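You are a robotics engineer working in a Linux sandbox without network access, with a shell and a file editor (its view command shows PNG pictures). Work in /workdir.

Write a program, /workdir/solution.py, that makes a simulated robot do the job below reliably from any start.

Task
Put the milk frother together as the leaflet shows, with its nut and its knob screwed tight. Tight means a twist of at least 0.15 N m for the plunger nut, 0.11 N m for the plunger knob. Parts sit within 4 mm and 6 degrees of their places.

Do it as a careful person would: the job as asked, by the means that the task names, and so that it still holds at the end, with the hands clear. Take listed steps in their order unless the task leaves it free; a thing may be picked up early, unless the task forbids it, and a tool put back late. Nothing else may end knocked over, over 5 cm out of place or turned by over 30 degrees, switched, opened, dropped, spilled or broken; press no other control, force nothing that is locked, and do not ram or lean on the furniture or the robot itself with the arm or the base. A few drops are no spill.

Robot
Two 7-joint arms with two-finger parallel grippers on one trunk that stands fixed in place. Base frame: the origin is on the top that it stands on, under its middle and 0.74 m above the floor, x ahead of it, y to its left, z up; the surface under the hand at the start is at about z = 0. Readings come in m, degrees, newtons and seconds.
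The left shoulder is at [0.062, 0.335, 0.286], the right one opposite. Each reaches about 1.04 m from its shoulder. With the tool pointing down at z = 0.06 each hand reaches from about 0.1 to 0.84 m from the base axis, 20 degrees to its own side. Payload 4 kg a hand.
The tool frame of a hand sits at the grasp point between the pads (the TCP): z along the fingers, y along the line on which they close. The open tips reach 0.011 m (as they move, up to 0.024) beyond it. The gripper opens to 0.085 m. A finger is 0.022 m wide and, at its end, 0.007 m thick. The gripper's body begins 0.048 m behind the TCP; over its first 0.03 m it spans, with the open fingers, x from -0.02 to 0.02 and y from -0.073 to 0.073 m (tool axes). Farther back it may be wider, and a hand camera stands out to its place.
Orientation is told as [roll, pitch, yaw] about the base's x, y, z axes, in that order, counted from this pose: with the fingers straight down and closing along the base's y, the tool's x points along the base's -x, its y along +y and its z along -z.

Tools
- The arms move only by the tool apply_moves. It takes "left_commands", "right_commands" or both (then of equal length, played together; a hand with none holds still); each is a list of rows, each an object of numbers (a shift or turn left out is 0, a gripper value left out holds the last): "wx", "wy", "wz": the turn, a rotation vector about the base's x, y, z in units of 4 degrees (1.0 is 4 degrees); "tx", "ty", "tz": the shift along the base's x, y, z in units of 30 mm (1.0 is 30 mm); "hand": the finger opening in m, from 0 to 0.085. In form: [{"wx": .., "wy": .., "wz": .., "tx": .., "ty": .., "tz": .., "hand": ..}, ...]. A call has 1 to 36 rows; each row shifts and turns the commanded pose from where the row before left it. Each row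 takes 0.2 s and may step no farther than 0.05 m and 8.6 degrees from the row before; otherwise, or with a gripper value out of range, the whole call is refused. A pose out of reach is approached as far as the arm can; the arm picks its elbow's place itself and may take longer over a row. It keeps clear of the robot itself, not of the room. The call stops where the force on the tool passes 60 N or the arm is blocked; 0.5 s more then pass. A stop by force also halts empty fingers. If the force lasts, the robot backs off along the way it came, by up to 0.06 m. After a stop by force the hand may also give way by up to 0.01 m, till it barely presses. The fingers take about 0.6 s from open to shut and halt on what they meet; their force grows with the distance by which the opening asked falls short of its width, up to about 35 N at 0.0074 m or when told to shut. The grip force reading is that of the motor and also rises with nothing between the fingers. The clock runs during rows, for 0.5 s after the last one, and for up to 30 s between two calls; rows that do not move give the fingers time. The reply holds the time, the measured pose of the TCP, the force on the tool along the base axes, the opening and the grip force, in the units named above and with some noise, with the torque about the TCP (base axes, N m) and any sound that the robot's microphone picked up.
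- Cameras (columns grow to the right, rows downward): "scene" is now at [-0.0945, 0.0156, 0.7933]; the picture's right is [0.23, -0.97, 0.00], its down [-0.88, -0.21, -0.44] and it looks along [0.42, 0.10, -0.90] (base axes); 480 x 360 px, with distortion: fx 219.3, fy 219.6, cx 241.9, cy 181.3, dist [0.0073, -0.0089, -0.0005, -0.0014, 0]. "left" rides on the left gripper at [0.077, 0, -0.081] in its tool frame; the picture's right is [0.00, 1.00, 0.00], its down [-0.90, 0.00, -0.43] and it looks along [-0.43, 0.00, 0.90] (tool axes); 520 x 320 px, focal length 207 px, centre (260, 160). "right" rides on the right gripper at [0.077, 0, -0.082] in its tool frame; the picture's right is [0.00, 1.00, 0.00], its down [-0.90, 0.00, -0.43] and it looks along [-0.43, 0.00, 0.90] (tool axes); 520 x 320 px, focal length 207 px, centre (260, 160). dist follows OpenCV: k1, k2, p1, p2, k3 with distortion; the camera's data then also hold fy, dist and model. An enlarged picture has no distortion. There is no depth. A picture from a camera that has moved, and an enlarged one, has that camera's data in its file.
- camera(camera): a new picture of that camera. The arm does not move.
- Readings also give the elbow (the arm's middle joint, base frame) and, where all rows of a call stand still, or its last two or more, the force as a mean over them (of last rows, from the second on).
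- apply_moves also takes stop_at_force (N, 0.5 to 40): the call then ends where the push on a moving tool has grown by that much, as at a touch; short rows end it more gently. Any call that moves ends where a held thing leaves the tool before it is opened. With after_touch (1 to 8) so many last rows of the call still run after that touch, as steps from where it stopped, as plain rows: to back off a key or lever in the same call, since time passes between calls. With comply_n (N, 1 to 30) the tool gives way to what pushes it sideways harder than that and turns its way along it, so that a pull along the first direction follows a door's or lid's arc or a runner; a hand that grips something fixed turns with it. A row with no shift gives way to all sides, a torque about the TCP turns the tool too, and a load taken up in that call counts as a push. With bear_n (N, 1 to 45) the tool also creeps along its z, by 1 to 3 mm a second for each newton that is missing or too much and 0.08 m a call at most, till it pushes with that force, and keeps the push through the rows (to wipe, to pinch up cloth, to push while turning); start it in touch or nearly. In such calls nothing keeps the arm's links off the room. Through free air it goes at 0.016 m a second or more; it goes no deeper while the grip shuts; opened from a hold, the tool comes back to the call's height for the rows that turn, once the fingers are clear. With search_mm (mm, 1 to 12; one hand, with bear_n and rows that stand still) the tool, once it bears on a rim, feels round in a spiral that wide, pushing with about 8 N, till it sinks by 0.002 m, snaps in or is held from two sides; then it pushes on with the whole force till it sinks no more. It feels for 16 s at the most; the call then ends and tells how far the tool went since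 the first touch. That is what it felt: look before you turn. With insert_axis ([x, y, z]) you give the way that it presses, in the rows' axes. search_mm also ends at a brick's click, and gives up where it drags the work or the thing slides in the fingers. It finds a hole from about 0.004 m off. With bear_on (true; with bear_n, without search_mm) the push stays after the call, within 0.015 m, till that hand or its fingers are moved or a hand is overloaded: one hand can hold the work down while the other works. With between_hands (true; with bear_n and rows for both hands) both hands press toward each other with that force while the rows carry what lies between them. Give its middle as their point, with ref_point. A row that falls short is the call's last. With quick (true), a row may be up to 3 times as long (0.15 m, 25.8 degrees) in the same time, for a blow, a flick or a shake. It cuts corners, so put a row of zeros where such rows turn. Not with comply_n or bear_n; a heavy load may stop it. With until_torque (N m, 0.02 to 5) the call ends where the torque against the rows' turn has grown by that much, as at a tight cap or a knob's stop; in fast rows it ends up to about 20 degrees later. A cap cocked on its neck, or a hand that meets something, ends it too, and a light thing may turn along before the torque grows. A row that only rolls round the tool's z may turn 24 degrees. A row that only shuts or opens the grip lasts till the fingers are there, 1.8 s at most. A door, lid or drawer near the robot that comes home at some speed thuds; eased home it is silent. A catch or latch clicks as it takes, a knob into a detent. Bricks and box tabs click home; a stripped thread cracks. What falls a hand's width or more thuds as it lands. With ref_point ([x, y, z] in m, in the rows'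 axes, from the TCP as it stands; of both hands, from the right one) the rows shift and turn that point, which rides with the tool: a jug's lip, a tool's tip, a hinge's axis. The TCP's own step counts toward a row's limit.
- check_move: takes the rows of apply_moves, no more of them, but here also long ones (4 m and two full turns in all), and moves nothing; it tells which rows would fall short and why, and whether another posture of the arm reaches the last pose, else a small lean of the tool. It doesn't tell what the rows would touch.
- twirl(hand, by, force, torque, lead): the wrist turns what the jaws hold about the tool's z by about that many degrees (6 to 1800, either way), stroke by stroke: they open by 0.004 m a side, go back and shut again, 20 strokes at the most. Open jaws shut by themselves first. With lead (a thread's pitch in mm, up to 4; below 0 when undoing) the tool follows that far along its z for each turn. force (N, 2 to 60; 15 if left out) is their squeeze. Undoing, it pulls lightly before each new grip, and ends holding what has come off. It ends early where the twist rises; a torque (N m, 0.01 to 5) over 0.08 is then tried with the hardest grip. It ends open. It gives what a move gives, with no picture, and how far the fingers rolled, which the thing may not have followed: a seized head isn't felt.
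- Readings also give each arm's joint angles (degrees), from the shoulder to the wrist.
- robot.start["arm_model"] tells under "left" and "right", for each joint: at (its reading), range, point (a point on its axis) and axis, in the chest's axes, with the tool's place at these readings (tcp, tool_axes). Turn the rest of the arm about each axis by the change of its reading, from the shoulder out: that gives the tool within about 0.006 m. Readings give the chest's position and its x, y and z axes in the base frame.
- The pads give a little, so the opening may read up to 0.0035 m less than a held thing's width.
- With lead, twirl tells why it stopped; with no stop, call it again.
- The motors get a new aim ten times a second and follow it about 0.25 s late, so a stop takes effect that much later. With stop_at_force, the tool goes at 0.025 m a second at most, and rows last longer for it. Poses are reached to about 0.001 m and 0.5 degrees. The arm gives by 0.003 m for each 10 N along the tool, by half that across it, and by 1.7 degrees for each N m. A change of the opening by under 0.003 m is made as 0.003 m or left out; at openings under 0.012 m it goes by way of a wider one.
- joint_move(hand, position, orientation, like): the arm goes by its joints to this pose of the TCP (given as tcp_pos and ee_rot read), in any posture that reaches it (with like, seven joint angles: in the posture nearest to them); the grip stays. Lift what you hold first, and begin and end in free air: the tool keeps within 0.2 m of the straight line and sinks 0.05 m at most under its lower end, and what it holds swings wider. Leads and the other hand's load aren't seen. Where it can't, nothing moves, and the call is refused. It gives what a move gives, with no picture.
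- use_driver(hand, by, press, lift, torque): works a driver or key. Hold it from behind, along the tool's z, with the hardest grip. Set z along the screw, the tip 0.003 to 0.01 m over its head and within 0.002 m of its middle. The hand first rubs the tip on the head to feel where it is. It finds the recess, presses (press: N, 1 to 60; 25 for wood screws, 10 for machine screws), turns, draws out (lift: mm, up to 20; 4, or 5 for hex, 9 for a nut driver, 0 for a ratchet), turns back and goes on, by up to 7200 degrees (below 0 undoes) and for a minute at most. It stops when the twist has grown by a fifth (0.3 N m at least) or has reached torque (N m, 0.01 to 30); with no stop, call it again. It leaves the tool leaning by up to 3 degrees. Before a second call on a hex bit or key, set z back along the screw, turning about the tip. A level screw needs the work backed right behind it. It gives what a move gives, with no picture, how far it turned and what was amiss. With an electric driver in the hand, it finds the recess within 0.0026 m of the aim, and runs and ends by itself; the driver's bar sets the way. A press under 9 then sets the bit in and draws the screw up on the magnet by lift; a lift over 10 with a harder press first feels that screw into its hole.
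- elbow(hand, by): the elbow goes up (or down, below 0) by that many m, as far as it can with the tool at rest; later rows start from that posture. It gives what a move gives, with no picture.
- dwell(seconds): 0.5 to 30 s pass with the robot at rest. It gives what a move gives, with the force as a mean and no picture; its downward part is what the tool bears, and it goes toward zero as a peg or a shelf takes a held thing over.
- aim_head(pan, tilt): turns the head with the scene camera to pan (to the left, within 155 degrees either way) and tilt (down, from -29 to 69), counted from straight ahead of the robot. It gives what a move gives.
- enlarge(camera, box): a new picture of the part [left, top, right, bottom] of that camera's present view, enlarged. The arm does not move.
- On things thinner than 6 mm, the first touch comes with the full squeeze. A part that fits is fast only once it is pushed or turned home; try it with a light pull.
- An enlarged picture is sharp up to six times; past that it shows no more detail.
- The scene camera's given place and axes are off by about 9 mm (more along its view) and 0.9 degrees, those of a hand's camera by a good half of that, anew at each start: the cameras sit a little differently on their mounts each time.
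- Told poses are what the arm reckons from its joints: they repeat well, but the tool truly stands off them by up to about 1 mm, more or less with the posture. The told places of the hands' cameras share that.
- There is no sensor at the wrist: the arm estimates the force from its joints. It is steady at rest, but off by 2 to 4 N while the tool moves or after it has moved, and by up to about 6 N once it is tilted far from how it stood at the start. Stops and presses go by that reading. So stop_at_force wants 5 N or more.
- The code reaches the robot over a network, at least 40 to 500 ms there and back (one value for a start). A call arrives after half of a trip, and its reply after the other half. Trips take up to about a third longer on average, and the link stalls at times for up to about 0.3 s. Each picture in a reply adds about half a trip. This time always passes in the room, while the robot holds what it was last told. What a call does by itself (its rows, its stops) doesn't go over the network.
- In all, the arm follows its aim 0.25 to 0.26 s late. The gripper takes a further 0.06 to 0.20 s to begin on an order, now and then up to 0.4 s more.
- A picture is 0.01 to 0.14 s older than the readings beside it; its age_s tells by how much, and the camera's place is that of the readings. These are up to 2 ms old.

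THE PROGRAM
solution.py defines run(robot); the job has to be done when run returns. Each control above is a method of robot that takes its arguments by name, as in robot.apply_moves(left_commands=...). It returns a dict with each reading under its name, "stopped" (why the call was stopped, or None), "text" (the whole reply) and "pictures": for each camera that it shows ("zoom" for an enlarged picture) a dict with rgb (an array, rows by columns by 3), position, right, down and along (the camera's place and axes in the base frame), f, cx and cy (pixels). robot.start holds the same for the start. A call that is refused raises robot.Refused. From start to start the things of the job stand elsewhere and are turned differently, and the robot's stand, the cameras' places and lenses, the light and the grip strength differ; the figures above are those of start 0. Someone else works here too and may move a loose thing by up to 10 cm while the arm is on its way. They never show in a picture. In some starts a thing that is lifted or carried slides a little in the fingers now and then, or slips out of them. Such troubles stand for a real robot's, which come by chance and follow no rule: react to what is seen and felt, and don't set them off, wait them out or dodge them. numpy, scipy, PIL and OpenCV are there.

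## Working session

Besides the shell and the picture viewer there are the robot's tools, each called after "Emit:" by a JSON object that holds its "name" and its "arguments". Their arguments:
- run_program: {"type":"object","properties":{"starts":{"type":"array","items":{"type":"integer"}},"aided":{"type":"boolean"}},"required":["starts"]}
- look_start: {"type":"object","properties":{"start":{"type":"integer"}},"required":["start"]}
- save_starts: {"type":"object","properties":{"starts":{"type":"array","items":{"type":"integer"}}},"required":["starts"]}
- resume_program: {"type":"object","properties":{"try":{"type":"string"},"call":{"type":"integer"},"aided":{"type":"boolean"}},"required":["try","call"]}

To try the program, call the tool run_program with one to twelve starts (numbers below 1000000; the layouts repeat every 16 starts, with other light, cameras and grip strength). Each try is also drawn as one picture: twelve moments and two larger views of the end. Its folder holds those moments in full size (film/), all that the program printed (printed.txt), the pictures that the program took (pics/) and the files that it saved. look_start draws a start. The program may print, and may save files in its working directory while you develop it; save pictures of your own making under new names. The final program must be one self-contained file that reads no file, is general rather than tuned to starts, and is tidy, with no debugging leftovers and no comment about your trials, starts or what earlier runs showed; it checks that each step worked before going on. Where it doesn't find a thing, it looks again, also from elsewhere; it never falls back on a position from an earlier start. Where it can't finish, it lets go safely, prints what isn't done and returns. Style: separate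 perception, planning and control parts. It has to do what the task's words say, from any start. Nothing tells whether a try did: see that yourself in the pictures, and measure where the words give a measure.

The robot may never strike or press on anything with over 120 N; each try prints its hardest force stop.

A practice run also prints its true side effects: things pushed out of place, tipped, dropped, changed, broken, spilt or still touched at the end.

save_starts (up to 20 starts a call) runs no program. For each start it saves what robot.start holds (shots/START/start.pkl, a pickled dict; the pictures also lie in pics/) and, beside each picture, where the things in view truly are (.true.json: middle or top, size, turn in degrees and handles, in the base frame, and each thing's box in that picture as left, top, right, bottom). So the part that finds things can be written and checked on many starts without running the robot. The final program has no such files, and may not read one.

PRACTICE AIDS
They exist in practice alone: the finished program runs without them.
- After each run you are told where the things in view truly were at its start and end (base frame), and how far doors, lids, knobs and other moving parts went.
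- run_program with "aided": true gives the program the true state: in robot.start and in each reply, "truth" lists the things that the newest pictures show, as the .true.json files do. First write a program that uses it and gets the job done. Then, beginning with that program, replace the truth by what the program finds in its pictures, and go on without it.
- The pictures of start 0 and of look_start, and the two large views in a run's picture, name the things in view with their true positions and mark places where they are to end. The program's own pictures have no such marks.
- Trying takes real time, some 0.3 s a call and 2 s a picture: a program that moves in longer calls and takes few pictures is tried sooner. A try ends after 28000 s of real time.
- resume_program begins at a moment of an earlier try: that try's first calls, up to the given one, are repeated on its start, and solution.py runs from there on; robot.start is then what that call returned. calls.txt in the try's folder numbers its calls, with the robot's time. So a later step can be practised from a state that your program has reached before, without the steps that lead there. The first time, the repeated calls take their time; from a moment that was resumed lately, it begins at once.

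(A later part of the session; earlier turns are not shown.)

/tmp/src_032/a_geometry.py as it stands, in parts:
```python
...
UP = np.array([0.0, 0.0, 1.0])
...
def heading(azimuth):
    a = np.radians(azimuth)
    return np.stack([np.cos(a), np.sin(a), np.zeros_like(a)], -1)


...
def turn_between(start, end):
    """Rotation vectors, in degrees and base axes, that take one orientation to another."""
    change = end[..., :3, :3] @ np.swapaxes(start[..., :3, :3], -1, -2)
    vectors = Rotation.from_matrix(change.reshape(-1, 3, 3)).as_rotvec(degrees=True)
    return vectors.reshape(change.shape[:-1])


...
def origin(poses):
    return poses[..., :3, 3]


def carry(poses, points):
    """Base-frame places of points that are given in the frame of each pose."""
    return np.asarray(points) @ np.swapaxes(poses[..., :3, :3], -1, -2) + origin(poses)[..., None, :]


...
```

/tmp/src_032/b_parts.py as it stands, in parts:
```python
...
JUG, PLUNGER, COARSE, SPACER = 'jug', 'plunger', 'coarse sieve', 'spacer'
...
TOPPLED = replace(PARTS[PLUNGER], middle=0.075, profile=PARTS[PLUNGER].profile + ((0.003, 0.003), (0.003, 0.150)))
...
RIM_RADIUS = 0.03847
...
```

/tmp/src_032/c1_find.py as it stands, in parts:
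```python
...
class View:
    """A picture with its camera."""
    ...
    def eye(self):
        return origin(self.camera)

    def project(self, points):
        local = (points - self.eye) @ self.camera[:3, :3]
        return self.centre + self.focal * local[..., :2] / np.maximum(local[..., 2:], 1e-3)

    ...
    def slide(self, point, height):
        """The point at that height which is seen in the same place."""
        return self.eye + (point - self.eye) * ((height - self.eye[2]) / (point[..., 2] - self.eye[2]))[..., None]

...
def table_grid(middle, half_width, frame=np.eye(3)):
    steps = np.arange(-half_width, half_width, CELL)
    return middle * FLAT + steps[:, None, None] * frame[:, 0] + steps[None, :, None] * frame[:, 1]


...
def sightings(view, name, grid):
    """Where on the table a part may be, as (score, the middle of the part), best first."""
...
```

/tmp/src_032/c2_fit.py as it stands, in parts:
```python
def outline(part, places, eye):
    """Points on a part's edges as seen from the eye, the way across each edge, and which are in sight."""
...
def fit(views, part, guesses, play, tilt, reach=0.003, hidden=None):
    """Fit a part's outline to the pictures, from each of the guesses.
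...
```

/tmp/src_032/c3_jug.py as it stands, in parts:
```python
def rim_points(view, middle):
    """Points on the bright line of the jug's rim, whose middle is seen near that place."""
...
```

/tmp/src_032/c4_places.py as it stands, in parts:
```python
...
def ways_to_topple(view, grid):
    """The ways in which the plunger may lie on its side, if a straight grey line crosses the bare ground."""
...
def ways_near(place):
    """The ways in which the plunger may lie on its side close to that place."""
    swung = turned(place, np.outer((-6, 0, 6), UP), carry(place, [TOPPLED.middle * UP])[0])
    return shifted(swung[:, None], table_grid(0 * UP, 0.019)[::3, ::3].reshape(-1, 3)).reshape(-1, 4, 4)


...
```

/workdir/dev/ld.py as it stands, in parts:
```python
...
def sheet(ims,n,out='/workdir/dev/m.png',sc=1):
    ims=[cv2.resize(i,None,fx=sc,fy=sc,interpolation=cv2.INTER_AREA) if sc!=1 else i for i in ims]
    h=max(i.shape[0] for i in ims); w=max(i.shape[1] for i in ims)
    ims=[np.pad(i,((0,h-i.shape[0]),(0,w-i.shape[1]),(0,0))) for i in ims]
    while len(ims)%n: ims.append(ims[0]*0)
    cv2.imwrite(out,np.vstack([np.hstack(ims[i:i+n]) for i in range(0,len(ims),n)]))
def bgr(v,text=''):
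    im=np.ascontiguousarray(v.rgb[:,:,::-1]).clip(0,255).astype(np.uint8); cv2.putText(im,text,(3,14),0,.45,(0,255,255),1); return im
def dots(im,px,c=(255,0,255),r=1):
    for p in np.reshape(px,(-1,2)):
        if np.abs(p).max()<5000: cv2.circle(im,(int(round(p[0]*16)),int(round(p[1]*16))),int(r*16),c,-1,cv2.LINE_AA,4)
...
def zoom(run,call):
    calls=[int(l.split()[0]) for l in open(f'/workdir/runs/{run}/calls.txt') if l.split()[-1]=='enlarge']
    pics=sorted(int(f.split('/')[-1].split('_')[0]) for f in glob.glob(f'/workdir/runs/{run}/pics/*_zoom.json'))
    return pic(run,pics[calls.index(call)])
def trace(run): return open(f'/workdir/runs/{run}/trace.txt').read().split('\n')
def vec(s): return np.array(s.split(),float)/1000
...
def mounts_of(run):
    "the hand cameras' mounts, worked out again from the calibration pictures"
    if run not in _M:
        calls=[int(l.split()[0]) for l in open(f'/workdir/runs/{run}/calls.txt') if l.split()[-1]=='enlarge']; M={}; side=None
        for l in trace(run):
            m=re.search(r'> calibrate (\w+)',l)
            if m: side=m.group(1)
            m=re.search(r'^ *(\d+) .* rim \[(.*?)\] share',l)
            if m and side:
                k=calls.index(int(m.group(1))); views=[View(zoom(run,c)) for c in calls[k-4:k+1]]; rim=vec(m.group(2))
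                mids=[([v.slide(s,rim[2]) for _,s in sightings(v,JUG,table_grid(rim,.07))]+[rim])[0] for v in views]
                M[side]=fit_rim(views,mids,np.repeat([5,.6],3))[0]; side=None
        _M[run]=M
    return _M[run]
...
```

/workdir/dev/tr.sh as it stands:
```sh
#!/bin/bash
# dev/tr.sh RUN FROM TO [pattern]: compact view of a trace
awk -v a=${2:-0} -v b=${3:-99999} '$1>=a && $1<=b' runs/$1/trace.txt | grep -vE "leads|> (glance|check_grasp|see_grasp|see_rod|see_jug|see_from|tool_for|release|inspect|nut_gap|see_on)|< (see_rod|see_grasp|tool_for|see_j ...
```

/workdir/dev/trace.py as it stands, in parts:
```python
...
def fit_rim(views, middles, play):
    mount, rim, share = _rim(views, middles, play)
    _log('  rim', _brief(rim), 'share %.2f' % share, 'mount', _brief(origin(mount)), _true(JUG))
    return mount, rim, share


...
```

```bash
cd /workdir; cat > /tmp/v7.py <<'E'
exec(open('/workdir/dev/ld.py').read())
np.set_printoptions(precision=3,suppress=True)
run='032_start84'
M=mounts_of(run)
ims=[]; known=None
for c in (60,65,67):
    v=View(zoom(run,c),M['left']) if c>60 else View(zoom(run,c))
    gs=ways_to_topple(v,table_grid(np.array([.3,.15,0]),.31)) if known is None else ways_near(known)
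    pl,sc=fit([v],TOPPLED,gs,np.diag([.003,.003,.001]),1.5,.004)
    o=np.argsort(-sc)
    for i in o[:5]: print(c,(origin(pl[i])*1e3).round(),(carry(pl[i],[.15*UP])[0]*1e3).round(),round(sc[i],2))
    known=pl[o[0]]
    im=bgr(v,str(c)); pts,_,sn=outline(TOPPLED,known[None],v.eye); dots(im,v.project(pts[sn])); ims.append(im)
ims.append(bgr(View(zoom(run,72)),'72'))
sheet(ims,2,sc=1.4)
E
python /tmp/v7.py; W=200 dev/tr.sh 031_start74 120 190 'start |swing' | head -20
```

```text
60 [205. 183.  43.] [219. 328.   6.] 0.47
60 [206. 185.  41.] [219. 331.   8.] 0.43
60 [210. 189.  31.] [220. 336.   6.] 0.42
60 [206. 186.  41.] [216. 334.  16.] 0.41
60 [210. 190.  32.] [216. 338.  14.] 0.41
65 [230. 182.  42.] [228. 328.   7.] 0.42
65 [224. 183.  42.] [223. 328.   7.] 0.42
65 [229. 187.  43.] [229. 332.   6.] 0.42
65 [225. 186.  44.] [238. 331.   6.] 0.41
65 [225. 185.  44.] [223. 330.   6.] 0.4
67 [226. 171.  40.] [242. 317.   8.] 0.5
67 [227. 175.  41.] [241. 321.   8.] 0.47
67 [228. 180.  42.] [242. 325.   7.] 0.46
67 [226. 175.  41.] [227. 321.   9.] 0.42
67 [231. 187.  42.] [246. 332.   8.] 0.41
 123 245.7 start fit the coarse sieve Plan(left 2 [29 9 0 103 0 68 121])
 124 249.7  swing left [373.4 156.3 273.8] tilt 179.7 | at [372.8 155.6 273.4] tilt 179.6 open 0.0197 grip 40.9 F [0.8 0.5 -1.1] Tz 0.11 q [26 10 -3 103 0 68 120]
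```

View /workdir/dev/m.png

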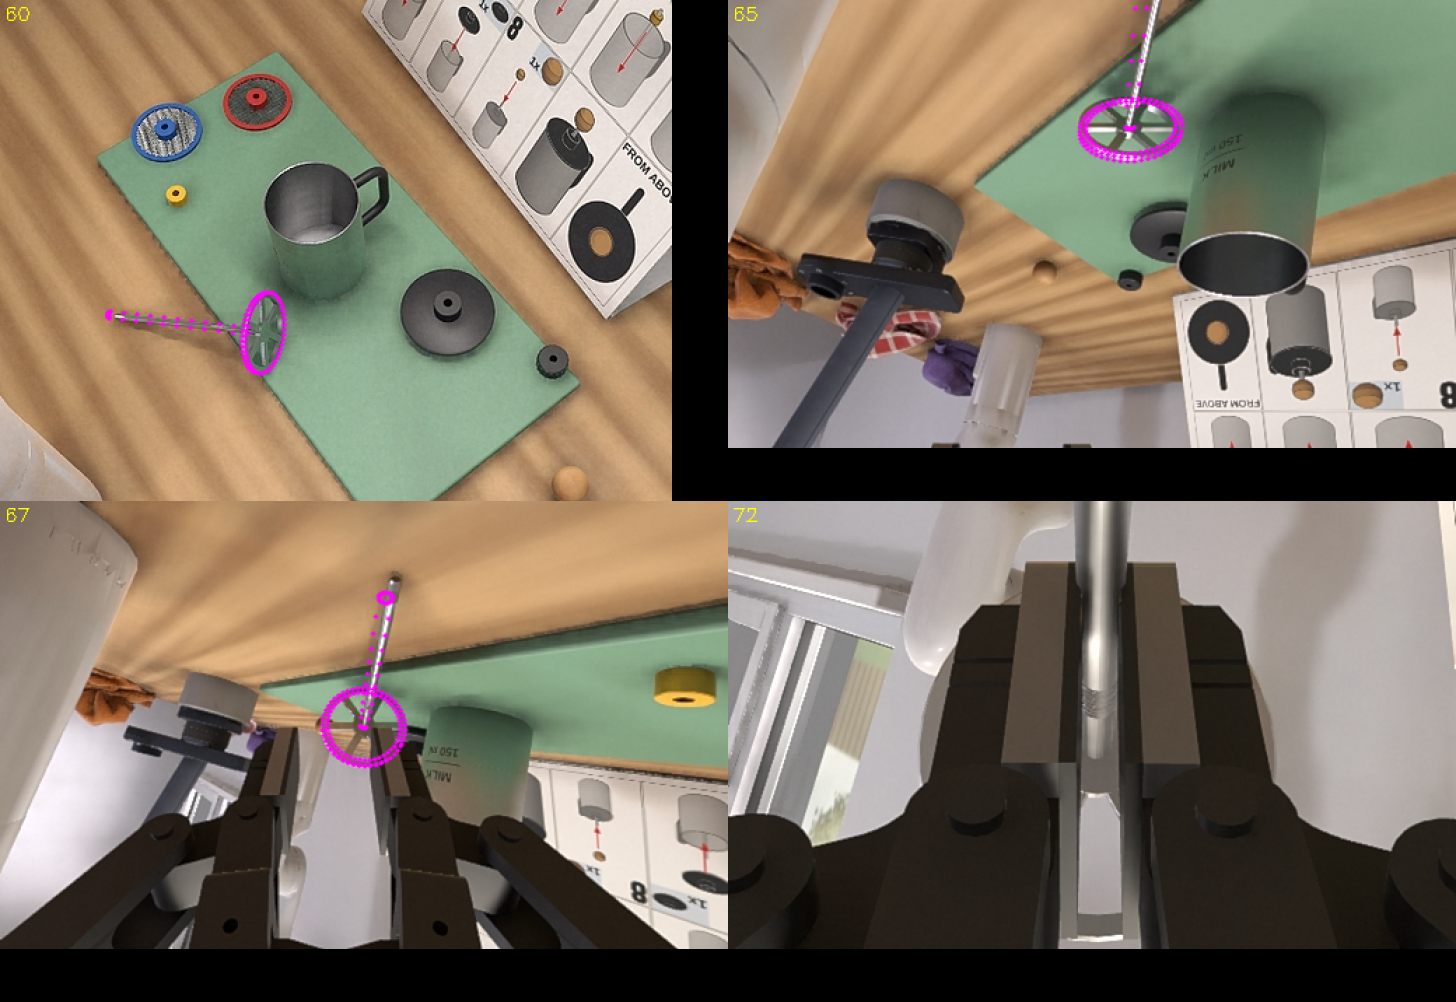

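```bash
cd /workdir; W=220 dev/tr.sh 032_start58 0 75 'start |TROUBLE|held|rim |lying|truth frother' | head -50; echo; W=220 dev/tr.sh 032_start32 90 200 'start |TROUBLE|held|lying|truth sieve|doubt|visit' | head -50
```

```text
 1 1.0 * truth frother jug [0.303, 0.175, 0.063] 85.0 [0.078, 0.116, 0.105]
 1 1.0 * truth frother lid [0.178, 0.013, 0.021] 38.0 [0.082, 0.082, 0.027]
 1 1.0 * truth frother leaflet [0.536, 0.042, 0.133] -131.0 [0.42, 0.193, 0.265]
 6 2.0 start make room Plan(right 1 [30 6 0 90 0 84 150])
 7 12.9 start look at the jug Plan(left 10 [62 -6 31 113 3 72 -3])
 20 32.0 rim [321.3 173.7 115] share 0.49 mount [2.5 -0.3 -6.2] truth centre [0.303, 0.175, 0.063] yaw 85.0
 20 32.0 start make room Plan(left 5 [10 -9 38 103 6 84 -153])
 21 36.2 start look at the jug Plan(right 9 [63 31 0 66 0 83 -3])
 34 55.8 rim [321.2 171.5 115] share 0.57 mount [-5.6 4.2 14.1] truth centre [0.303, 0.175, 0.063] yaw 85.0
 34 55.8 start make room Plan(right 3 [50 6 0 90 0 84 130])
 35 60.2 start reach the plunger Plan(left 2 [12 9 0 97 0 75 -147])
 40 65.8 lying plunger [419.2 250 10] tilt 0.0 score 0.76 truth centre [0.419, 0.25, 0.085] yaw -135.0
 45 75.5 held plunger [419 250.5 163.6] tilt 0.1 in tool [0.2 -0.2 146.1] tilt 180.0 moved [-0 -0.2 0.1] score 0.70 truth centre [0.419, 0.25, 0.239] yaw -134.0
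 45 75.5 start fit the plunger None
 45 75.5 TROUBLE no way was found to fit the plunger
 45 75.5 TROUBLE no way was found to fit the plunger
 45 75.5 TROUBLE no way was found to fit the plunger
 46 77.2 start put the plunger down Plan(left 0 [8 3 0 103 0 74 -143])
 52 87.3 start rest Plan(left 1 [10 -4 0 112 0 72 -130])
 53 88.9 start rest Plan(right 0 [50 6 0 90 0 84 130])
 54 90.1 start reach the plunger Plan(left 0 [8 3 0 103 0 74 -128])
 59 95.3 lying plunger [377.3 283.5 10] tilt 0.0 score 0.74 truth centre [0.378, 0.283, 0.085] yaw -130.0
 66 106.9 held plunger [377.3 283.2 163.2] tilt 0.1 in tool [-0.5 -0.2 146.9] tilt 179.9 moved [-0.6 -0.2 -0.4] score 0.68 truth centre [0.377, 0.283, 0.239] yaw -130.0
 66 106.9 start fit the plunger None
 66 106.9 TROUBLE no way was found to fit the plunger
 66 106.9 TROUBLE no way was found to fit the plunger
 66 106.9 TROUBLE no way was found to fit the plunger
 67 108.7 start put the plunger down Plan(left 0 [8 3 0 103 0 74 -128])
 73 118.7 start rest Plan(left 1 [10 -4 0 112 0 72 -130])
 74 120.2 start rest Plan(right 0 [50 6 0 90 0 84 130])
 75 121.4 start reach the plunger Plan(left 0 [8 3 0 103 0 74 -128])

 90 147.7 lying spacer [531.1 250.8 8.8] tilt 89.9 score 0.62 truth centre [0.528, 0.252, 0.008] yaw -124.0
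 91 151.6 start reach the spacer Plan(left 41 [-11 6 0 126 -50 32 -95])
 96 158.6 lying spacer [530.3 251.1 8] tilt 89.9 score 0.57 truth centre [0.528, 0.252, 0.008] yaw -124.0
 97 162.5 start reach the spacer Plan(left 39 [-12 6 0 126 -50 32 -94])
 102 167.7 lying spacer [530 251.4 8.6] tilt 89.9 score 0.58 truth centre [0.528, 0.252, 0.008] yaw -124.0
 103 171.5 start reach the spacer Plan(left 39 [-12 6 0 126 -50 32 -94])
 108 176.6 lying spacer [530.1 251.4 8.2] tilt 89.8 score 0.58 truth centre [0.528, 0.252, 0.008] yaw -124.0
 109 180.3 start reach the spacer Plan(left 39 [-12 6 0 126 -50 33 -95])
 114 185.4 lying spacer [530.4 251.1 8.1] tilt 89.9 score 0.59 truth centre [0.528, 0.252, 0.008] yaw -124.0
 115 188.8 start reach the spacer Plan(left 39 [-12 6 0 126 -50 33 -94])
 120 193.8 lying spacer [529.9 251.6 8.4] tilt 89.7 score 0.57 truth centre [0.528, 0.252, 0.008] yaw -124.0
 121 197.5 start reach the spacer Plan(left 40 [-11 6 0 126 -50 32 -95])
 126 202.6 lying spacer [530.2 251.2 8.3] tilt 89.9 score 0.58 truth centre [0.528, 0.252, 0.008] yaw -124.0
 127 206.4 start reach the spacer Plan(left 39 [-12 6 0 126 -50 32 -94])
 132 211.4 lying spacer [529.5 251.6 8.6] tilt 89.8 score 0.56 truth centre [0.528, 0.252, 0.008] yaw -124.0
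 133 215.1 TROUBLE no way was found to take the spacer
 133 215.1 TROUBLE no way was found to take the spacer
 133 215.1 TROUBLE no way was found to take the spacer
 133 215.1 start rest Plan(left 3 [-15 -4 0 112 -0 72 -45])
 134 218.6 start rest Plan(right 0 [50 6 0 90 -0 84 70])
 135 219.7 start reach the spacer Plan(left 42 [-12 6 0 126 -50 32 -94])
 140 226.9 lying spacer [530.4 251.1 8.4] tilt 90.0 score 0.58 truth centre [0.528, 0.252, 0.008] yaw -124.0
 141 230.2 start reach the spacer Plan(left 39 [-12 6 0 126 -50 32 -94])
 146 235.2 lying spacer [530.3 251 8.3] tilt 89.9 score 0.58 truth centre [0.528, 0.252, 0.008] yaw -124.0
 147 238.5 start reach the spacer Plan(left 39 [-12 6 0 126 -50 33 -94])
 152 243.6 lying spacer [530.2 251.2 8.3] tilt 89.9 score 0.57 truth centre [0.528, 0.252, 0.008] yaw -124.0
 153 247.2 start reach the spacer Plan(left 39 [-12 6 0 126 -50 32 -94])
 158 252.3 lying spacer [529.7 251.4 8.6] tilt 89.8 score 0.58 truth centre [0.528, 0.252, 0.008] yaw -124.0
 159 255.9 start reach the spacer Plan(left 39 [-12 6 0 125 -50 33 -94])
 164 261.1 lying spacer [529.9 251.2 8.2] tilt 89.8 score 0.56 truth centre [0.528, 0.252, 0.008] yaw -124.0
 165 264.6 start reach the spacer Plan(left 40 [-12 6 0 126 -50 33 -94])
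 170 269.6 lying spacer [530 251.3 8.4] tilt 89.7 score 0.57 truth centre [0.528, 0.252, 0.008] yaw -124.0
 171 273.3 start reach the spacer Plan(left 39 [-12 6 0 126 -50 32 -95])
 176 278.3 lying spacer [530.4 251.2 8.3] tilt 89.9 score 0.57 truth centre [0.528, 0.252, 0.008] yaw -124.0
 177 281.9 start reach the spacer Plan(left 39 [-12 6 0 126 -50 32 -94])
 182 286.8 lying spacer [530.4 251.3 8.2] tilt 89.7 score 0.57 truth centre [0.528, 0.252, 0.008] yaw -124.0
 183 290.5 TROUBLE no way was found to take the spacer
 183 290.5 TROUBLE no way was found to take the spacer
 183 290.5 TROUBLE no way was found to take the spacer
 183 290.5 start rest Plan(left 3 [-15 -4 0 112 -0 72 -45])
 184 294.1 start rest Plan(right 0 [50 6 0 90 -0 84 70])
 185 295.2 start reach the spacer Plan(left 41 [-12 6 0 126 -50 32 -95])
 190 302.3 lying spacer [530.3 251.3 8.3] tilt 89.9 score 0.58 truth centre [0.528, 0.252, 0.008] yaw -124.0
 191 305.8 start reach the spacer Plan(left 39 [-12 6 0 126 -50 33 -94])
 196 310.9 lying spacer [530.7 251.3 8.5] tilt 89.9 score 0.58 truth centre [0.528, 0.252, 0.008] yaw -124.0
 197 314.5 start reach the spacer Plan(left 39 [-12 6 0 126 -50 32 -94])
```

View /workdir/runs/032_start58/film.png

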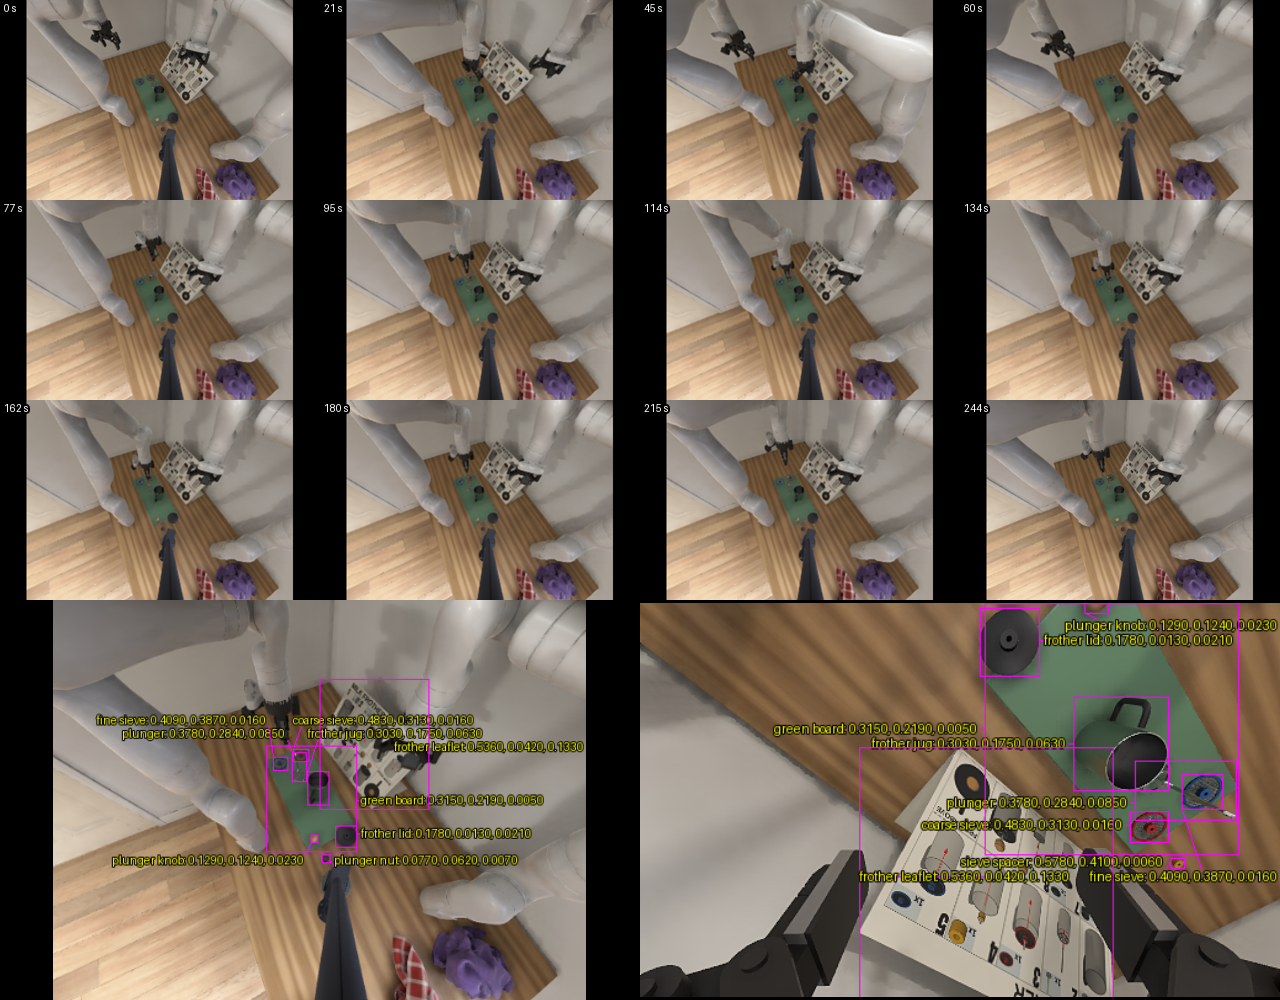

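```bash
cd /workdir; grep leads runs/032_start58/trace.txt | sed -n '1,8p' | cut -c1-520; ls runs/032_start58 runs/032_start32; cat dev/plan_test.py | head -50; cat dev/stub.py; cat dev/fake.py | head -60
```

```text
   4    2.0            leads {'jug': [(0.7, [332, 180])], 'plunger': [(0.31, [432, 260]), (0.05, [402, 268])], 'coarse sieve': [(0.93, [496, 326]), (0.12, [494, 350])], 'spacer': [], 'fine sieve': [(1.0, [424, 400]), (0.13, [412, 424])], 'nut': [(0.45, [218, 34]), (0.44, [212, 0])], 'lid': [(0.71, [188, 24]), (0.16, [388, 202])], 'knob': [(0.76, [138, 132]), (0.31, [512, 388])]}
   5    2.0            leads {'jug': [(0.72, [332, 180]), (0.35, [332, 180])], 'plunger': [(0.34, [432, 260]), (0.16, [432, 260])], 'coarse sieve': [(0.93, [496, 326]), (0.46, [496, 326])], 'spacer': [(1.0, [586, 420])], 'fine sieve': [(1.0, [422, 400]), (0.5, [424, 400])], 'nut': [(0.45, [218, 34]), (0.44, [212, 0])], 'lid': [(0.71, [188, 24]), (0.16, [388, 202])], 'knob': [(0.76, [138, 132]), (0.28, [510, 386])]}
   6    2.0            leads {'jug': [(0.72, [332, 180]), (0.35, [332, 180])], 'plunger': [(0.34, [432, 260]), (0.16, [432, 260])], 'coarse sieve': [(0.93, [496, 326]), (0.46, [496, 326])], 'spacer': [(1.0, [586, 420])], 'fine sieve': [(1.0, [422, 400]), (0.5, [424, 400])], 'nut': [(0.5, [295, 197]), (0.45, [221, 25])], 'lid': [(0.94, [185, 23]), (0.35, [188, 24])], 'knob': [(0.71, [137, 133]), (0.38, [138, 132])]}
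  10   21.7            leads {'jug': [(0.54, [320, 178]), (0.36, [332, 180])], 'plunger': [(0.5, [418, 254]), (0.17, [432, 260])], 'coarse sieve': [(0.93, [480, 318]), (0.93, [496, 326])], 'spacer': [(1.0, [586, 420])], 'fine sieve': [(1.0, [422, 400]), (0.5, [424, 400])], 'nut': [(0.5, [295, 197]), (0.48, [162, 42])], 'lid': [(0.73, [182, 18]), (0.47, [185, 23])], 'knob': [(0.71, [137, 133]), (0.42, [130, 126])]}
  24   45.5            leads {'jug': [(0.5, [321, 174]), (0.45, [329, 178])], 'plunger': [(0.5, [418, 254]), (0.17, [432, 260])], 'coarse sieve': [(0.93, [480, 318]), (0.93, [496, 326])], 'spacer': [(1.0, [586, 420])], 'fine sieve': [(1.0, [422, 400]), (0.5, [424, 400])], 'nut': [(0.5, [295, 197]), (0.48, [204, -2])], 'lid': [(0.48, [177, 14]), (0.37, [182, 18])], 'knob': [(0.71, [137, 133]), (0.43, [123, 124])]}
  38   63.8              leads {'jug': [(1.0, [321, 172])], 'plunger': [(0.56, [420, 250]), (0.25, [418, 254])], 'coarse sieve': [(1.0, [484, 314]), (0.47, [480, 318])], 'spacer': [(1.0, [574, 410]), (1.0, [586, 420])], 'fine sieve': [(0.84, [410, 388]), (0.5, [422, 400])], 'nut': [(0.5, [295, 197]), (0.48, [204, -2])], 'lid': [(0.48, [177, 14]), (0.37, [182, 18])], 'knob': [(0.71, [137, 133]), (0.43, [123, 124])]}
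  57   93.4              leads {'jug': [(1.0, [321, 172])], 'coarse sieve': [(1.0, [484, 314]), (0.5, [484, 314])], 'spacer': [(1.0, [574, 410]), (1.0, [586, 420])], 'fine sieve': [(1.0, [410, 388]), (0.42, [410, 388])], 'nut': [(0.5, [295, 197]), (0.48, [204, -2])], 'lid': [(0.48, [177, 14]), (0.37, [182, 18])], 'knob': [(0.71, [137, 133]), (0.43, [123, 124])], 'plunger': [(0.57, [378, 282]), (0.5, [378, 284])]}
  78  124.7              leads {'jug': [(1.0, [321, 172])], 'coarse sieve': [(1.0, [484, 314]), (0.5, [484, 314])], 'spacer': [(1.0, [574, 410]), (1.0, [586, 420])], 'fine sieve': [(1.0, [410, 388]), (0.5, [410, 388])], 'nut': [(0.5, [295, 197]), (0.48, [204, -2])], 'lid': [(0.48, [177, 14]), (0.37, [182, 18])], 'knob': [(0.71, [137, 133]), (0.43, [123, 124])], 'plunger': [(0.57, [376, 284]), (0.5, [378, 284])]}
runs/032_start32:
calls.txt
film
film.png
fits0.jpg
fits1.jpg
fits2.jpg
pics
printed.txt
solution.py
trace.txt

runs/032_start58:
calls.txt
film
film.png
fits0.jpg
pics
printed.txt
solution.py
trace.txt
exec(open('/workdir/dev/ld.py').read())
sys.path.insert(0,'/workdir/dev'); import fake
HEAD={int(n.split('start')[1])%16:[r for r in rec if r['cam']=='scene'][0]['picture'] for n,rec in recs()}
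for k in sys.argv[1:]:
    F=fake.Fake(k); rig=Rig(F); sc=rig.scene; P=rig.planner; use_truth(sc,F.start['truth']); t=time.time(); out=[]
    try:
        for a in rig.arms.values(): a.go(shifted(a.pose,(.36-origin(a.pose)[2])*UP))
        v=View(HEAD.get(int(k),F.start['pictures']['scene'])); b=Board(v); tb=sc.board.place; sc.lay_out(b,Backdrop(v,b),np.r_[[(*a.chain.foot,.13) for a in rig.arms.values()],rig.balls()])
        sc.board.place=sc.backdrop.place=shifted(b.place,origin(tb)-origin(b.place))
        for s in rig.arms:
            p=P.calibration(s); a=rig.begin(p,'cal'); a.go(*p.stations); out.append('cal %.0f'%p.cost)
        for n in (PLUNGER,COARSE,SPACER,FINE,NUT,LOADED,LID,KNOB):
            if n==LOADED:
                t0=time.time(); sd,spot=P.workplace(sc.things[PLUNGER]); p=P.pick([sd],LOADED,sc.things[PLUNGER]); a=rig.begin(p,'out'); g=np.linalg.inv(p.stations[-1])@sc.things.pop(PLUNGER)
                p2=P.set_down(a.side,PARTS[LOADED],g,spot[None]); rig.begin(p2,'down'); sc.things[LOADED]=upright(spot)
                top,w=P.two_hands(spot); S=rig.begin(w,'side'); T=rig.start(P.twirl(top.side,spot,True),'top'); S.go(*w.stations[1:]); S.go(w.stations[0])
                out.append('\n     nut: spot %s out %.0f down %.0f top %s %.0f side %.0f %s cpu %.0f\n    '%(((spot-origin(sc.board.place))[:2]@sc.board.place[:2,:2]).round(2),p.cost,p2.cost,top.side,top.cost,w.cost,w.joints.round(),time.time()-t0))
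            if n not in sc.things: out.append(n+' unseen'); continue
            fs=P.fitters(PARTS[n]); p=P.pick(fs,n,sc.things[n]) or (out.append('OTHER') or P.pick(SIDES,n,sc.things[n])); a=rig.begin(p,n); g=np.linalg.inv(p.stations[-1])@sc.things.pop(n)
            if n==KNOB:
                q=P.set_down(a.side,PARTS[n],g@pose(0*UP,rotation([0,70,0])),P.free_spots(.18)[:12:2]); out.append('(down %s)'%(q and '%.0f'%q.cost))
            q=P.fitting(a.side,PARTS[n],g); rig.begin(q,'fit '+n)
            out.append('%s %s %.0f/%.0f%s'%(n[:6],a.side[0],p.cost,q.cost,' lean %.0f'%angle(g[:3,2],-UP) if angle(g[:3,2],-UP)>1 else ''))
            if n in(PLUNGER,LOADED): sc.things[PLUNGER]=upright(origin(sc.things[JUG])+JUG_FLOOR*UP)
    except Trouble as e: out.append('TROUBLE '+str(e))
    print(k,' | '.join(out),'cpu %.0f'%(time.time()-t),'t',round(F.t),'MB',__import__('resource').getrusage(0).ru_maxrss>>10,flush=True)
import pickle
np.set_printoptions(precision=4,suppress=True,linewidth=160)
TN={'frother jug':JUG,'plunger':PLUNGER,'coarse sieve':COARSE,'fine sieve':FINE,'sieve spacer':SPACER,'frother lid':LID,'plunger nut':NUT,'plunger knob':KNOB}
class TBoard:
    def __init__(s,t): s.place=pose(np.array(t['centre'])*FLAT,rotation(t['yaw']*UP)); s.half_size=np.array([.23,.105])
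    def corners(s,margin): return carry(s.place,[(a*(.23+margin),b*(.105+margin),0) for a in(-1,1) for b in(-1,1)])
class TClutter:
    def __init__(s,t): s.place=pose(np.array(t['centre'])*FLAT,rotation(t['yaw']*UP))
    def depth(s,P):
        l=(P[...,:3]-origin(s.place))@s.place[:3,:2]; return -outside_box(np.abs(l-[0,.2])-[.21,.2965])
def true_place(t):
    n=TN[t['name']]; c=np.array(t['centre'],float)
    if n==JUG: return pose(c-.019*heading(t['yaw']+90.)-.0525*UP,rotation((t['yaw']+90)*UP))
    return pose(c-max(d[2] for d in PARTS[n].drums)/2*UP,np.eye(3))
def use_truth(scene,truth):
    for t in truth['things'] if isinstance(truth,dict) else truth:
        if t['name'] in TN: scene.things[TN[t['name']]]=true_place(t)
        elif t['name']=='green board': scene.board=TBoard(t)
        elif t['name']=='frother leaflet': scene.backdrop=TClutter(t)
"""kinematic stand-in robot for dry runs: python dev/fake.py START"""
import sys,json,pickle,time,numpy as np,importlib.util
sp=importlib.util.spec_from_file_location('sol','/workdir/solution.py'); S=importlib.util.module_from_spec(sp); sp.loader.exec_module(S)
class Fake:
    class Refused(Exception): pass
    def __init__(s,k):
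        s.start=pickle.load(open(f'/workdir/shots/{k}/start.pkl','rb')); T={}
        for c in('scene','left','right'): T.update({t['name']:t for t in json.load(open(f'/workdir/shots/{k}/pics/000_{c}.true.json'))['things']})
        s.start['truth']=list(T.values()); s.ch={h:S.Chain(s.start,h) for h in('left','right')}; s.q={h:np.array(s.start[h+'_joint angles']) for h in s.ch}; s.t=0; s.o={h:.085 for h in s.ch}
    def rep(s):
        d={'stopped':None,'time':round(s.t,1),'truth':s.start['truth'],'pictures':{'zoom':s.start['pictures']['left']}}
        for h in s.q:
            T=s.ch[h].forward(s.q[h])[0]
            d.update({h+'_tcp_pos':T[:3,3],h+'_ee_rot':S.Rotation.from_matrix(T[:3,:3]@S.TOOL_DOWN).as_euler('xyz',degrees=True),h+'_joint angles':s.q[h].round(1),h+'_opening':s.o[h],h+'_grip_force':0,h+'_wrist_force':[0,0,0],h+'_torque':[0,0,0]})
        return d
    def apply_moves(s,**k):
        for h in s.q:
            if h+'_commands' in k:
                T=s.ch[h].forward(s.q[h])[0]; n=len(k[h+'_commands'])
                for w in k[h+'_commands']:
                    T=S.pose(T[:3,3]+.03*np.array([w.get(a,0) for a in('tx','ty','tz')]),S.rotation(4.*np.array([w.get(a,0) for a in('wx','wy','wz')]))@T[:3,:3]); s.o[h]=w.get('hand',s.o[h])
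                    s.q[h],ok=s.ch[h].inverse(T,s.q[h],6)
                    if not ok or s.ch[h].slack(s.q[h])<0: print('!!! LIMIT',h,s.q[h].round())
        s.t+=.2*n+.8; return s.rep()
    def joint_move(s,hand,position,orientation,like): s.t+=np.abs(like-s.q[hand]).max()/17+1; s.q[hand]=np.array(like); return s.rep()
    def __getattr__(s,n): return lambda **k:s.rep()
if __name__=='__main__':
    for k in sys.argv[1:]:
        t=time.time(); print('=== start',k); S.run(Fake(k)); print('cpu',time.time()-t)
```

```bash
cd /workdir; W=200 dev/tr.sh 032_start32 91 102 'go left|swing' | head; for k in 44 48 56 67; do echo == $k; n=$(grep -m1 "hand missed" runs/032_start$k/trace.txt | awk '{print $1}'); W=210 dev/tr.sh 032_start$k $((n-9)) $((n+1)) | grep -vE "TROUBLE|> |< " ; done
```

```text
 91 151.6  go left [525.5 255.1 240] tilt 179.9 | at [525.8 254.8 240.5] tilt 179.6 open 0.0380 grip 0.0 F [0 0.5 -0.1] Tz 0.06 q [11 25 2 87 -1 68 -144]
 92 155.3  swing left [481.6 284.4 240] tilt 145.1 | at [481.6 284.7 240.1] tilt 145.0 open 0.0380 grip 0.0 F [-1.3 -0.4 -1.8] Tz 0.08 q [-12 6 -0 126 -50 32 -94]
 95 158.6  go left [481.6 284.4 97.2] tilt 145.1 | at [481.4 284.3 96.5] tilt 145.1 open 0.0380 grip 0.0 F [-0.6 -0.8 -1.3] Tz 0.15 q [-8 29 4 137 -113 28 -25]
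 97 162.5  go left [481.4 284.3 240] tilt 145.1 | at [481.8 285 240.5] tilt 145.1 open 0.0380 grip 0.0 F [-0.2 0 -2.3] Tz 0.11 q [5 6 18 126 -53 34 -92]
 98 164.4  swing left [480.5 285.2 240] tilt 145.1 | at [481 285.4 239.9] tilt 145.0 open 0.0380 grip 0.1 F [0.1 -0.2 -0.9] Tz -0.01 q [-10 6 2 126 -51 33 -93]
 101 167.7  go left [480.5 285.2 97.2] tilt 145.1 | at [480.3 285 97.5] tilt 145.1 open 0.0380 grip 0.0 F [-0.8 -1 -1.3] Tz 0.23 q [-8 28 4 137 -112 28 -26]
== 44
 60 100.2  swing left [488.5 242.5 240] tilt 180.0 | at [488.7 242.4 239.5] tilt 180.0 open 0.0180 grip 0.1 F [-1.5 0.8 -1.3] Tz 0.04 q [12 21 1 93 -0 66 -86]
 61 101.2  grip left 0.04 | at [488.7 242.1 239.7] tilt 180.0 open 0.0400 grip 0.1 F [-1.3 0.9 -0.6] Tz 0.04 q [12 21 1 93 -0 66 -86]
 63 103.3  go left [488.5 242.5 124] tilt 180.0 | at [488.3 243 123.8] tilt 179.8 open 0.0400 grip 0.1 F [0.8 -0.4 1] Tz 0.13 q [12 30 1 104 -1 47 -86]
 64 103.3 lying coarse sieve [483 243.1 10] tilt 0.0 score 0.68 truth centre [0.483, 0.243, 0.016] yaw -135.0
 65 108.1 * truth coarse sieve [0.409, 0.289, 0.016] -140.0 [0.068, 0.068, 0.011]
 67 110.0  go left [483 243.1 54] tilt 180.0 | at [483.1 243.5 54.4] tilt 179.9 open 0.0400 grip 0.0 F [-0.4 2 0] Tz 0.07 q [10 37 -2 108 3 35 -74]
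 69 113.2  grip left 0 | at [483 242.3 38.3] tilt 179.9 open 0.0000 grip 31.6 F [0.4 -1.1 -0.1] Tz 0.14 q [10 39 -2 109 3 32 -74]
 70 114.2  grip left 0.012 | at [483 242.4 38.2] tilt 179.9 open 0.0120 grip 0.1 F [0.5 -1 0] Tz 0.14 q [10 39 -2 109 3 32 -74]
== 48
 62 105.2  swing left [483.7 312.5 240] tilt 180.0 | at [484.2 312.9 239.3] tilt 179.8 open 0.0181 grip 0.1 F [-0.4 -1.4 1.4] Tz 0.02 q [3 20 1 96 -0 65 -62]
 63 106.3  grip left 0.04 | at [483.8 312.7 239.8] tilt 179.9 open 0.0400 grip 0.0 F [-1.3 -0.5 -0.1] Tz 0.04 q [3 19 1 96 -0 65 -62]
 65 108.3  go left [483.7 312.5 124] tilt 180.0 | at [484 312.2 123.7] tilt 179.8 open 0.0400 grip 0.1 F [-0.7 0.8 1.5] Tz -0.01 q [2 29 -1 106 1 45 -63]
 66 108.3 lying coarse sieve [483.7 313.1 10] tilt 0.0 score 0.73 truth centre [0.483, 0.313, 0.016] yaw -135.0
 67 112.9 * truth coarse sieve [0.401, 0.282, 0.016] -134.0 [0.068, 0.068, 0.011]
 69 114.8  go left [483.7 313.1 54] tilt 180.0 | at [483.4 312.9 54.5] tilt 179.8 open 0.0400 grip 0.0 F [0.4 0.7 -0.9] Tz -0.07 q [-1 36 -4 110 4 34 -50]
 71 117.9  grip left 0 | at [484 312.5 38.5] tilt 179.7 open 0.0000 grip 34.3 F [0.5 0.7 2.2] Tz 0.03 q [0 38 -3 110 4 32 -51]
 72 118.8  grip left 0.012 | at [484 312.5 38.5] tilt 179.7 open 0.0120 grip 0.0 F [0.3 0.7 2.3] Tz 0.04 q [0 38 -3 110 4 32 -51]
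== 56
 73 133.9  swing left [488.8 241.2 240] tilt 180.0 | at [488.6 242 239.7] tilt 179.8 open 0.0180 grip 0.1 F [0.6 -0.7 -0.8] Tz -0.01 q [12 21 1 93 -0 66 -116]
 74 135.3  grip left 0.04 | at [488.3 241.6 239.9] tilt 179.8 open 0.0399 grip 0.0 F [-0.1 -0.1 -0.2] Tz 0.0 q [12 21 1 93 -0 66 -116]
 76 137.8  go left [488.8 241.2 124] tilt 180.0 | at [489 240.6 123.8] tilt 179.6 open 0.0399 grip 0.1 F [-0.1 0.3 0.1] Tz 0.16 q [13 30 2 103 -1 47 -116]
 77 137.8 lying coarse sieve [483.3 241.4 10] tilt 0.0 score 0.70 truth centre [0.483, 0.243, 0.016] yaw -135.0
 78 143.0 * truth coarse sieve [0.406, 0.259, 0.016] -139.0 [0.068, 0.068, 0.011]
 80 145.4  go left [483.3 241.4 54] tilt 180.0 | at [483.1 241.3 53.8] tilt 179.8 open 0.0399 grip 0.1 F [0.2 -1.2 0.7] Tz 0.0 q [10 37 -3 108 3 35 -105]
 82 148.8  grip left 0 | at [483.3 241.9 38.7] tilt 179.9 open 0.0000 grip 17.1 F [0.3 0.7 0.8] Tz 0.09 q [10 39 -3 108 3 33 -104]
 83 149.9  grip left 0.012 | at [483.3 241.9 38.6] tilt 179.9 open 0.0121 grip 0.0 F [0.3 0.7 0.8] Tz 0.09 q [10 39 -3 108 3 33 -104]
== 67
 62 105.7  swing left [457.1 252 240] tilt 180.0 | at [456.9 252.6 239.9] tilt 179.6 open 0.0180 grip 0.1 F [1.1 -2.3 -0.9] Tz 0.01 q [12 17 1 99 -1 64 -130]
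 63 106.7  grip left 0.04 | at [456.7 252.3 239.8] tilt 179.6 open 0.0400 grip 0.1 F [1 -2.4 -0.8] Tz 0.01 q [12 17 1 99 -1 64 -130]
 65 108.8  go left [457.1 252 124] tilt 180.0 | at [457.8 251.6 124.1] tilt 179.8 open 0.0400 grip 0.0 F [0.7 -0.6 0.7] Tz 0.04 q [13 27 2 110 -1 44 -130]
 66 108.8 lying coarse sieve [465.3 258.4 10] tilt 0.0 score 0.66 truth centre [0.465, 0.257, 0.016] yaw -132.0
 67 113.7 * truth coarse sieve [0.409, 0.296, 0.016] -118.0 [0.068, 0.068, 0.011]
 69 115.7  go left [465.3 258.4 54] tilt 180.0 | at [465 258.2 54] tilt 179.5 open 0.0400 grip 0.1 F [2.1 -0.9 0.2] Tz -0.05 q [13 35 4 113 -5 32 -140]
 71 119.0  grip left 0 | at [465.1 258.7 38.9] tilt 179.8 open 0.0000 grip 22.3 F [2.1 -1.1 -0.8] Tz -0.03 q [13 37 5 113 -5 30 -140]
 72 120.1  grip left 0.012 | at [465.1 258.7 38.9] tilt 179.8 open 0.0120 grip 0.2 F [2.1 -1.2 -0.8] Tz -0.03 q [13 37 5 113 -5 30 -140]
```

```bash
cd /workdir; W=230 dev/tr.sh 032_start70 0 700 'TROUBLE|rim .* mount \[[^0]|start ' | uniq | head -80
```

```text
 6 2.6 start make room Plan(right 1 [30 6 0 90 -0 84 150])
 7 9.3 start look at the jug Plan(left 13 [29 -9 0 116 -0 73 76])
 20 34.1 rim [249.2 170.1 115] share 0.37 mount [1.1 0.7 -6.9] truth centre [0.271, 0.176, 0.063] yaw -77.0
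 20 34.1 start make room Plan(left 6 [-15 6 0 90 -0 84 -105])
 21 38.1 start look at the jug Plan(right 8 [69 26 0 74 0 80 6])
 34 60.2 rim [253.1 171.7 115] share 0.44 mount [3.6 0.6 -9.4] truth centre [0.271, 0.176, 0.063] yaw -77.0
 37 60.2 start make room Plan(right 2 [50 6 0 90 -0 84 130])
 38 69.0 start reach the plunger Plan(left 1 [12 -5 0 111 -0 74 -117])
 50 88.0 start fit the plunger Plan(left 3 [46 -21 0 121 0 80 -76])
 52 91.4 rim [248 169.1 115] share 0.56 mount [0 0 -0] truth centre [0.271, 0.176, 0.063] yaw -77.0
 61 108.3 start reach the coarse sieve Plan(left 8 [2 5 0 115 11 63 -113])
 73 132.2 start fit the coarse sieve Plan(left 7 [42 -14 0 124 -0 69 -57])
 75 137.7 rim [248.4 169.4 115] share 0.56 mount [0 0 -0] truth centre [0.271, 0.176, 0.063] yaw -77.0
 88 157.5 start reach the spacer Plan(left 13 [-23 10 0 112 8 76 20])
 94 173.3 start reach the spacer Plan(left 17 [-70 13 0 113 -17 79 -28])
 106 196.4 start fit the spacer Plan(left 4 [1 2 0 119 -21 82 -39])
 108 202.1 rim [251.6 167 115] share 0.37 mount [0 -0 0] truth centre [0.271, 0.176, 0.063] yaw -77.0
 150 259.3 TROUBLE the spacer does not go onto the rod
 151 260.5 start put the spacer down Plan(left 1 [-7 11 0 117 -16 79 -27])
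 157 273.6 start rest Plan(left 1 [10 8 0 99 -0 73 -10])
 158 275.6 start rest Plan(right 0 [50 6 0 90 -0 84 130])
 159 276.9 start make room Plan(left 5 [-35 -6 0 102 -0 84 -25])
 160 281.2 start reach the spacer Plan(right 6 [71 49 0 43 0 88 49])
 172 304.1 start fit the spacer Plan(right 2 [73 27 0 78 -0 75 2])
 174 308.2 rim [252.5 171.8 115] share 0.61 mount [0 -0 0] truth centre [0.271, 0.176, 0.063] yaw -77.0
 187 327.4 start reach the fine sieve Plan(left 15 [-28 13 0 114 -1 83 -1])
 199 348.0 start make room Plan(right 1 [50 6 0 90 -0 84 10])
 200 351.6 start fit the fine sieve Plan(left 2 [6 8 0 112 -17 85 -30])
 202 354.0 rim [250.7 167.9 115] share 0.43 mount [-0 -0 0] truth centre [0.271, 0.176, 0.063] yaw -77.0
 235 404.9 TROUBLE the fine sieve does not go into the jug
 236 406.6 start put the fine sieve down Plan(left 1 [-8 13 0 114 -11 82 -17])
 242 419.8 start rest Plan(left 1 [10 8 0 99 -0 73 -10])
 243 421.8 start rest Plan(right 0 [50 6 0 90 -0 84 10])
 244 423.1 start make room Plan(left 6 [-35 6 0 90 -0 84 -25])
 245 426.9 start reach the fine sieve Plan(right 4 [72 55 0 30 0 95 -27])
 257 448.4 start make room Plan(left 5 [-35 -6 0 102 -0 84 -25])
 258 451.7 start fit the fine sieve Plan(right 2 [74 34 0 65 -0 81 -59])
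 260 454.5 rim [252.1 171.9 115] share 0.67 mount [-0 -0 0] truth centre [0.27, 0.176, 0.063] yaw -77.0
 273 473.9 start reach the nut Plan(right 2 [62 14 0 103 -0 63 -62])
 285 496.9 start fit the nut Plan(right 2 [74 31 0 70 -0 79 -29])
 287 500.7 rim [252.4 171.9 115] share 0.72 mount [0 0 -0] truth centre [0.27, 0.176, 0.063] yaw -77.0
 300 519.9 start reach the rod Plan(right 0 [69 32 0 62 0 86 -24])
 303 527.4 rim [252.4 171.9 115] share 0.74 mount [0 -0 0] truth centre [0.27, 0.176, 0.063] yaw -77.0
 311 539.9 start put the plunger with its sieves down Plan(right 2 [66 8 0 98 0 75 -41])
 317 553.0 start reach the nut Plan(right 3 [15 39 0 93 -37 95 -32])
 318 557.0 start reach the rod Plan(left 7 [66 10 0 103 -0 67 -6])
 424 771.2 start make room Plan(left 6 [125 -20 95 91 20 87 -151])
 425 775.9 start reach the plunger with its sieves Plan(right 3 [66 7 0 98 -0 75 9])
 437 794.8 start make room Plan(left 5 [102 -25 94 101 26 79 -133])
 438 798.1 start fit the plunger with its sieves Plan(right 1 [76 22 0 78 -0 80 14])
 440 800.0 rim [252.7 171.1 115] share 0.38 mount [0 -0 0] truth centre [0.27, 0.176, 0.063] yaw -77.0
 449 817.1 start reach the lid Plan(right 1 [56 23 0 89 0 67 4])
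 461 838.0 start fit the lid Plan(right 1 [72 26 0 78 -0 75 19])
 463 841.1 rim [252.5 171 115] share 0.68 mount [0 -0 0] truth centre [0.27, 0.176, 0.063] yaw -77.0
 479 860.4 start look round Plan(right 2 [54 -9 0 110 -0 79 36])
 481 866.8 start make room Plan(right 3 [10 8 0 99 -0 73 50])
 482 871.8 start reach the knob Plan(left 6 [71 21 0 93 -0 66 -161])
 494 897.2 start fit the knob Plan(left 9 [30 -11 0 123 -0 69 0])
 540 973.9 TROUBLE the knob does not go onto the rod
 541 975.1 start put the knob down Plan(left 6 [49 17 0 100 -0 64 -63])
 547 991.9 start rest Plan(left 3 [1 17 -63 98 16 75 -67])
 548 994.3 start rest Plan(right 0 [10 8 0 99 -0 73 50])
 549 995.6 start make room Plan(left 4 [-35 8 0 99 -0 73 -25])
 550 1001.0 start reach the knob Plan(right 2 [53 22 0 92 0 66 82])
 562 1023.6 start fit the knob Plan(right 4 [73 28 0 76 -0 77 2])
 579 1060.1 start fit the knob Plan(right 10 [73 28 0 76 -0 77 2])
```

```bash
cd /workdir; cat > /tmp/c1.py <<'E'
exec(open('/workdir/dev/ld.py').read())
np.set_printoptions(precision=2,suppress=True,linewidth=200)
def cal_sets(run):
    calls=[int(l.split()[0]) for l in open(f'/workdir/runs/{run}/calls.txt') if l.split()[-1]=='enlarge']; side=None
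    for l in trace(run):
        m=re.search(r'> calibrate (\w+)',l)
        if m: side=m.group(1)
        m=re.search(r'^ *(\d+) .* rim \[(.*?)\] share (\S+) .*truth centre (\[.*?\]) yaw (\S+)',l)
        if m and side:
            k=calls.index(int(m.group(1))); t=np.array(eval(m.group(4)))-.019*heading(float(m.group(5))+90)
            yield side,[View(zoom(run,c)) for c in calls[k-4:k+1]],vec(m.group(2)),t; side=None
if __name__=='__main__':
    ims=[]
    for side,views,rim,t in cal_sets(sys.argv[1]):
        mids=[([v.slide(s,rim[2]) for _,s in sightings(v,JUG,table_grid(rim,.07))]+[rim])[0] for v in views]
        m,c,sh=fit_rim(views,mids,np.repeat([5,.6],3)); print(side,origin(m)*1e3,turn_between(np.eye(4),m),(c-t)[:2]*1e3,sh)
        for v,mid in zip(views,mids):
            im=bgr(v,side); pts=rim_points(v,mid); dots(im,v.project(pts)); v.camera=v.camera@m
            dots(im,v.project(c+RIM_RADIUS*heading(np.arange(0,360,10))),(0,255,0)); ims.append(im)
    sheet(ims,3,sc=1.1)
E
python /tmp/c1.py 032_start70
```

```text
left [ 1.18  0.65 -6.85] [-0.32  0.03 -0.04] [-3.29 -1.61] 0.35
right [ 3.57  0.43 -9.49] [ 0.18 -0.19  0.01] [ 0.56 -0.02] 0.4583333333333333
```

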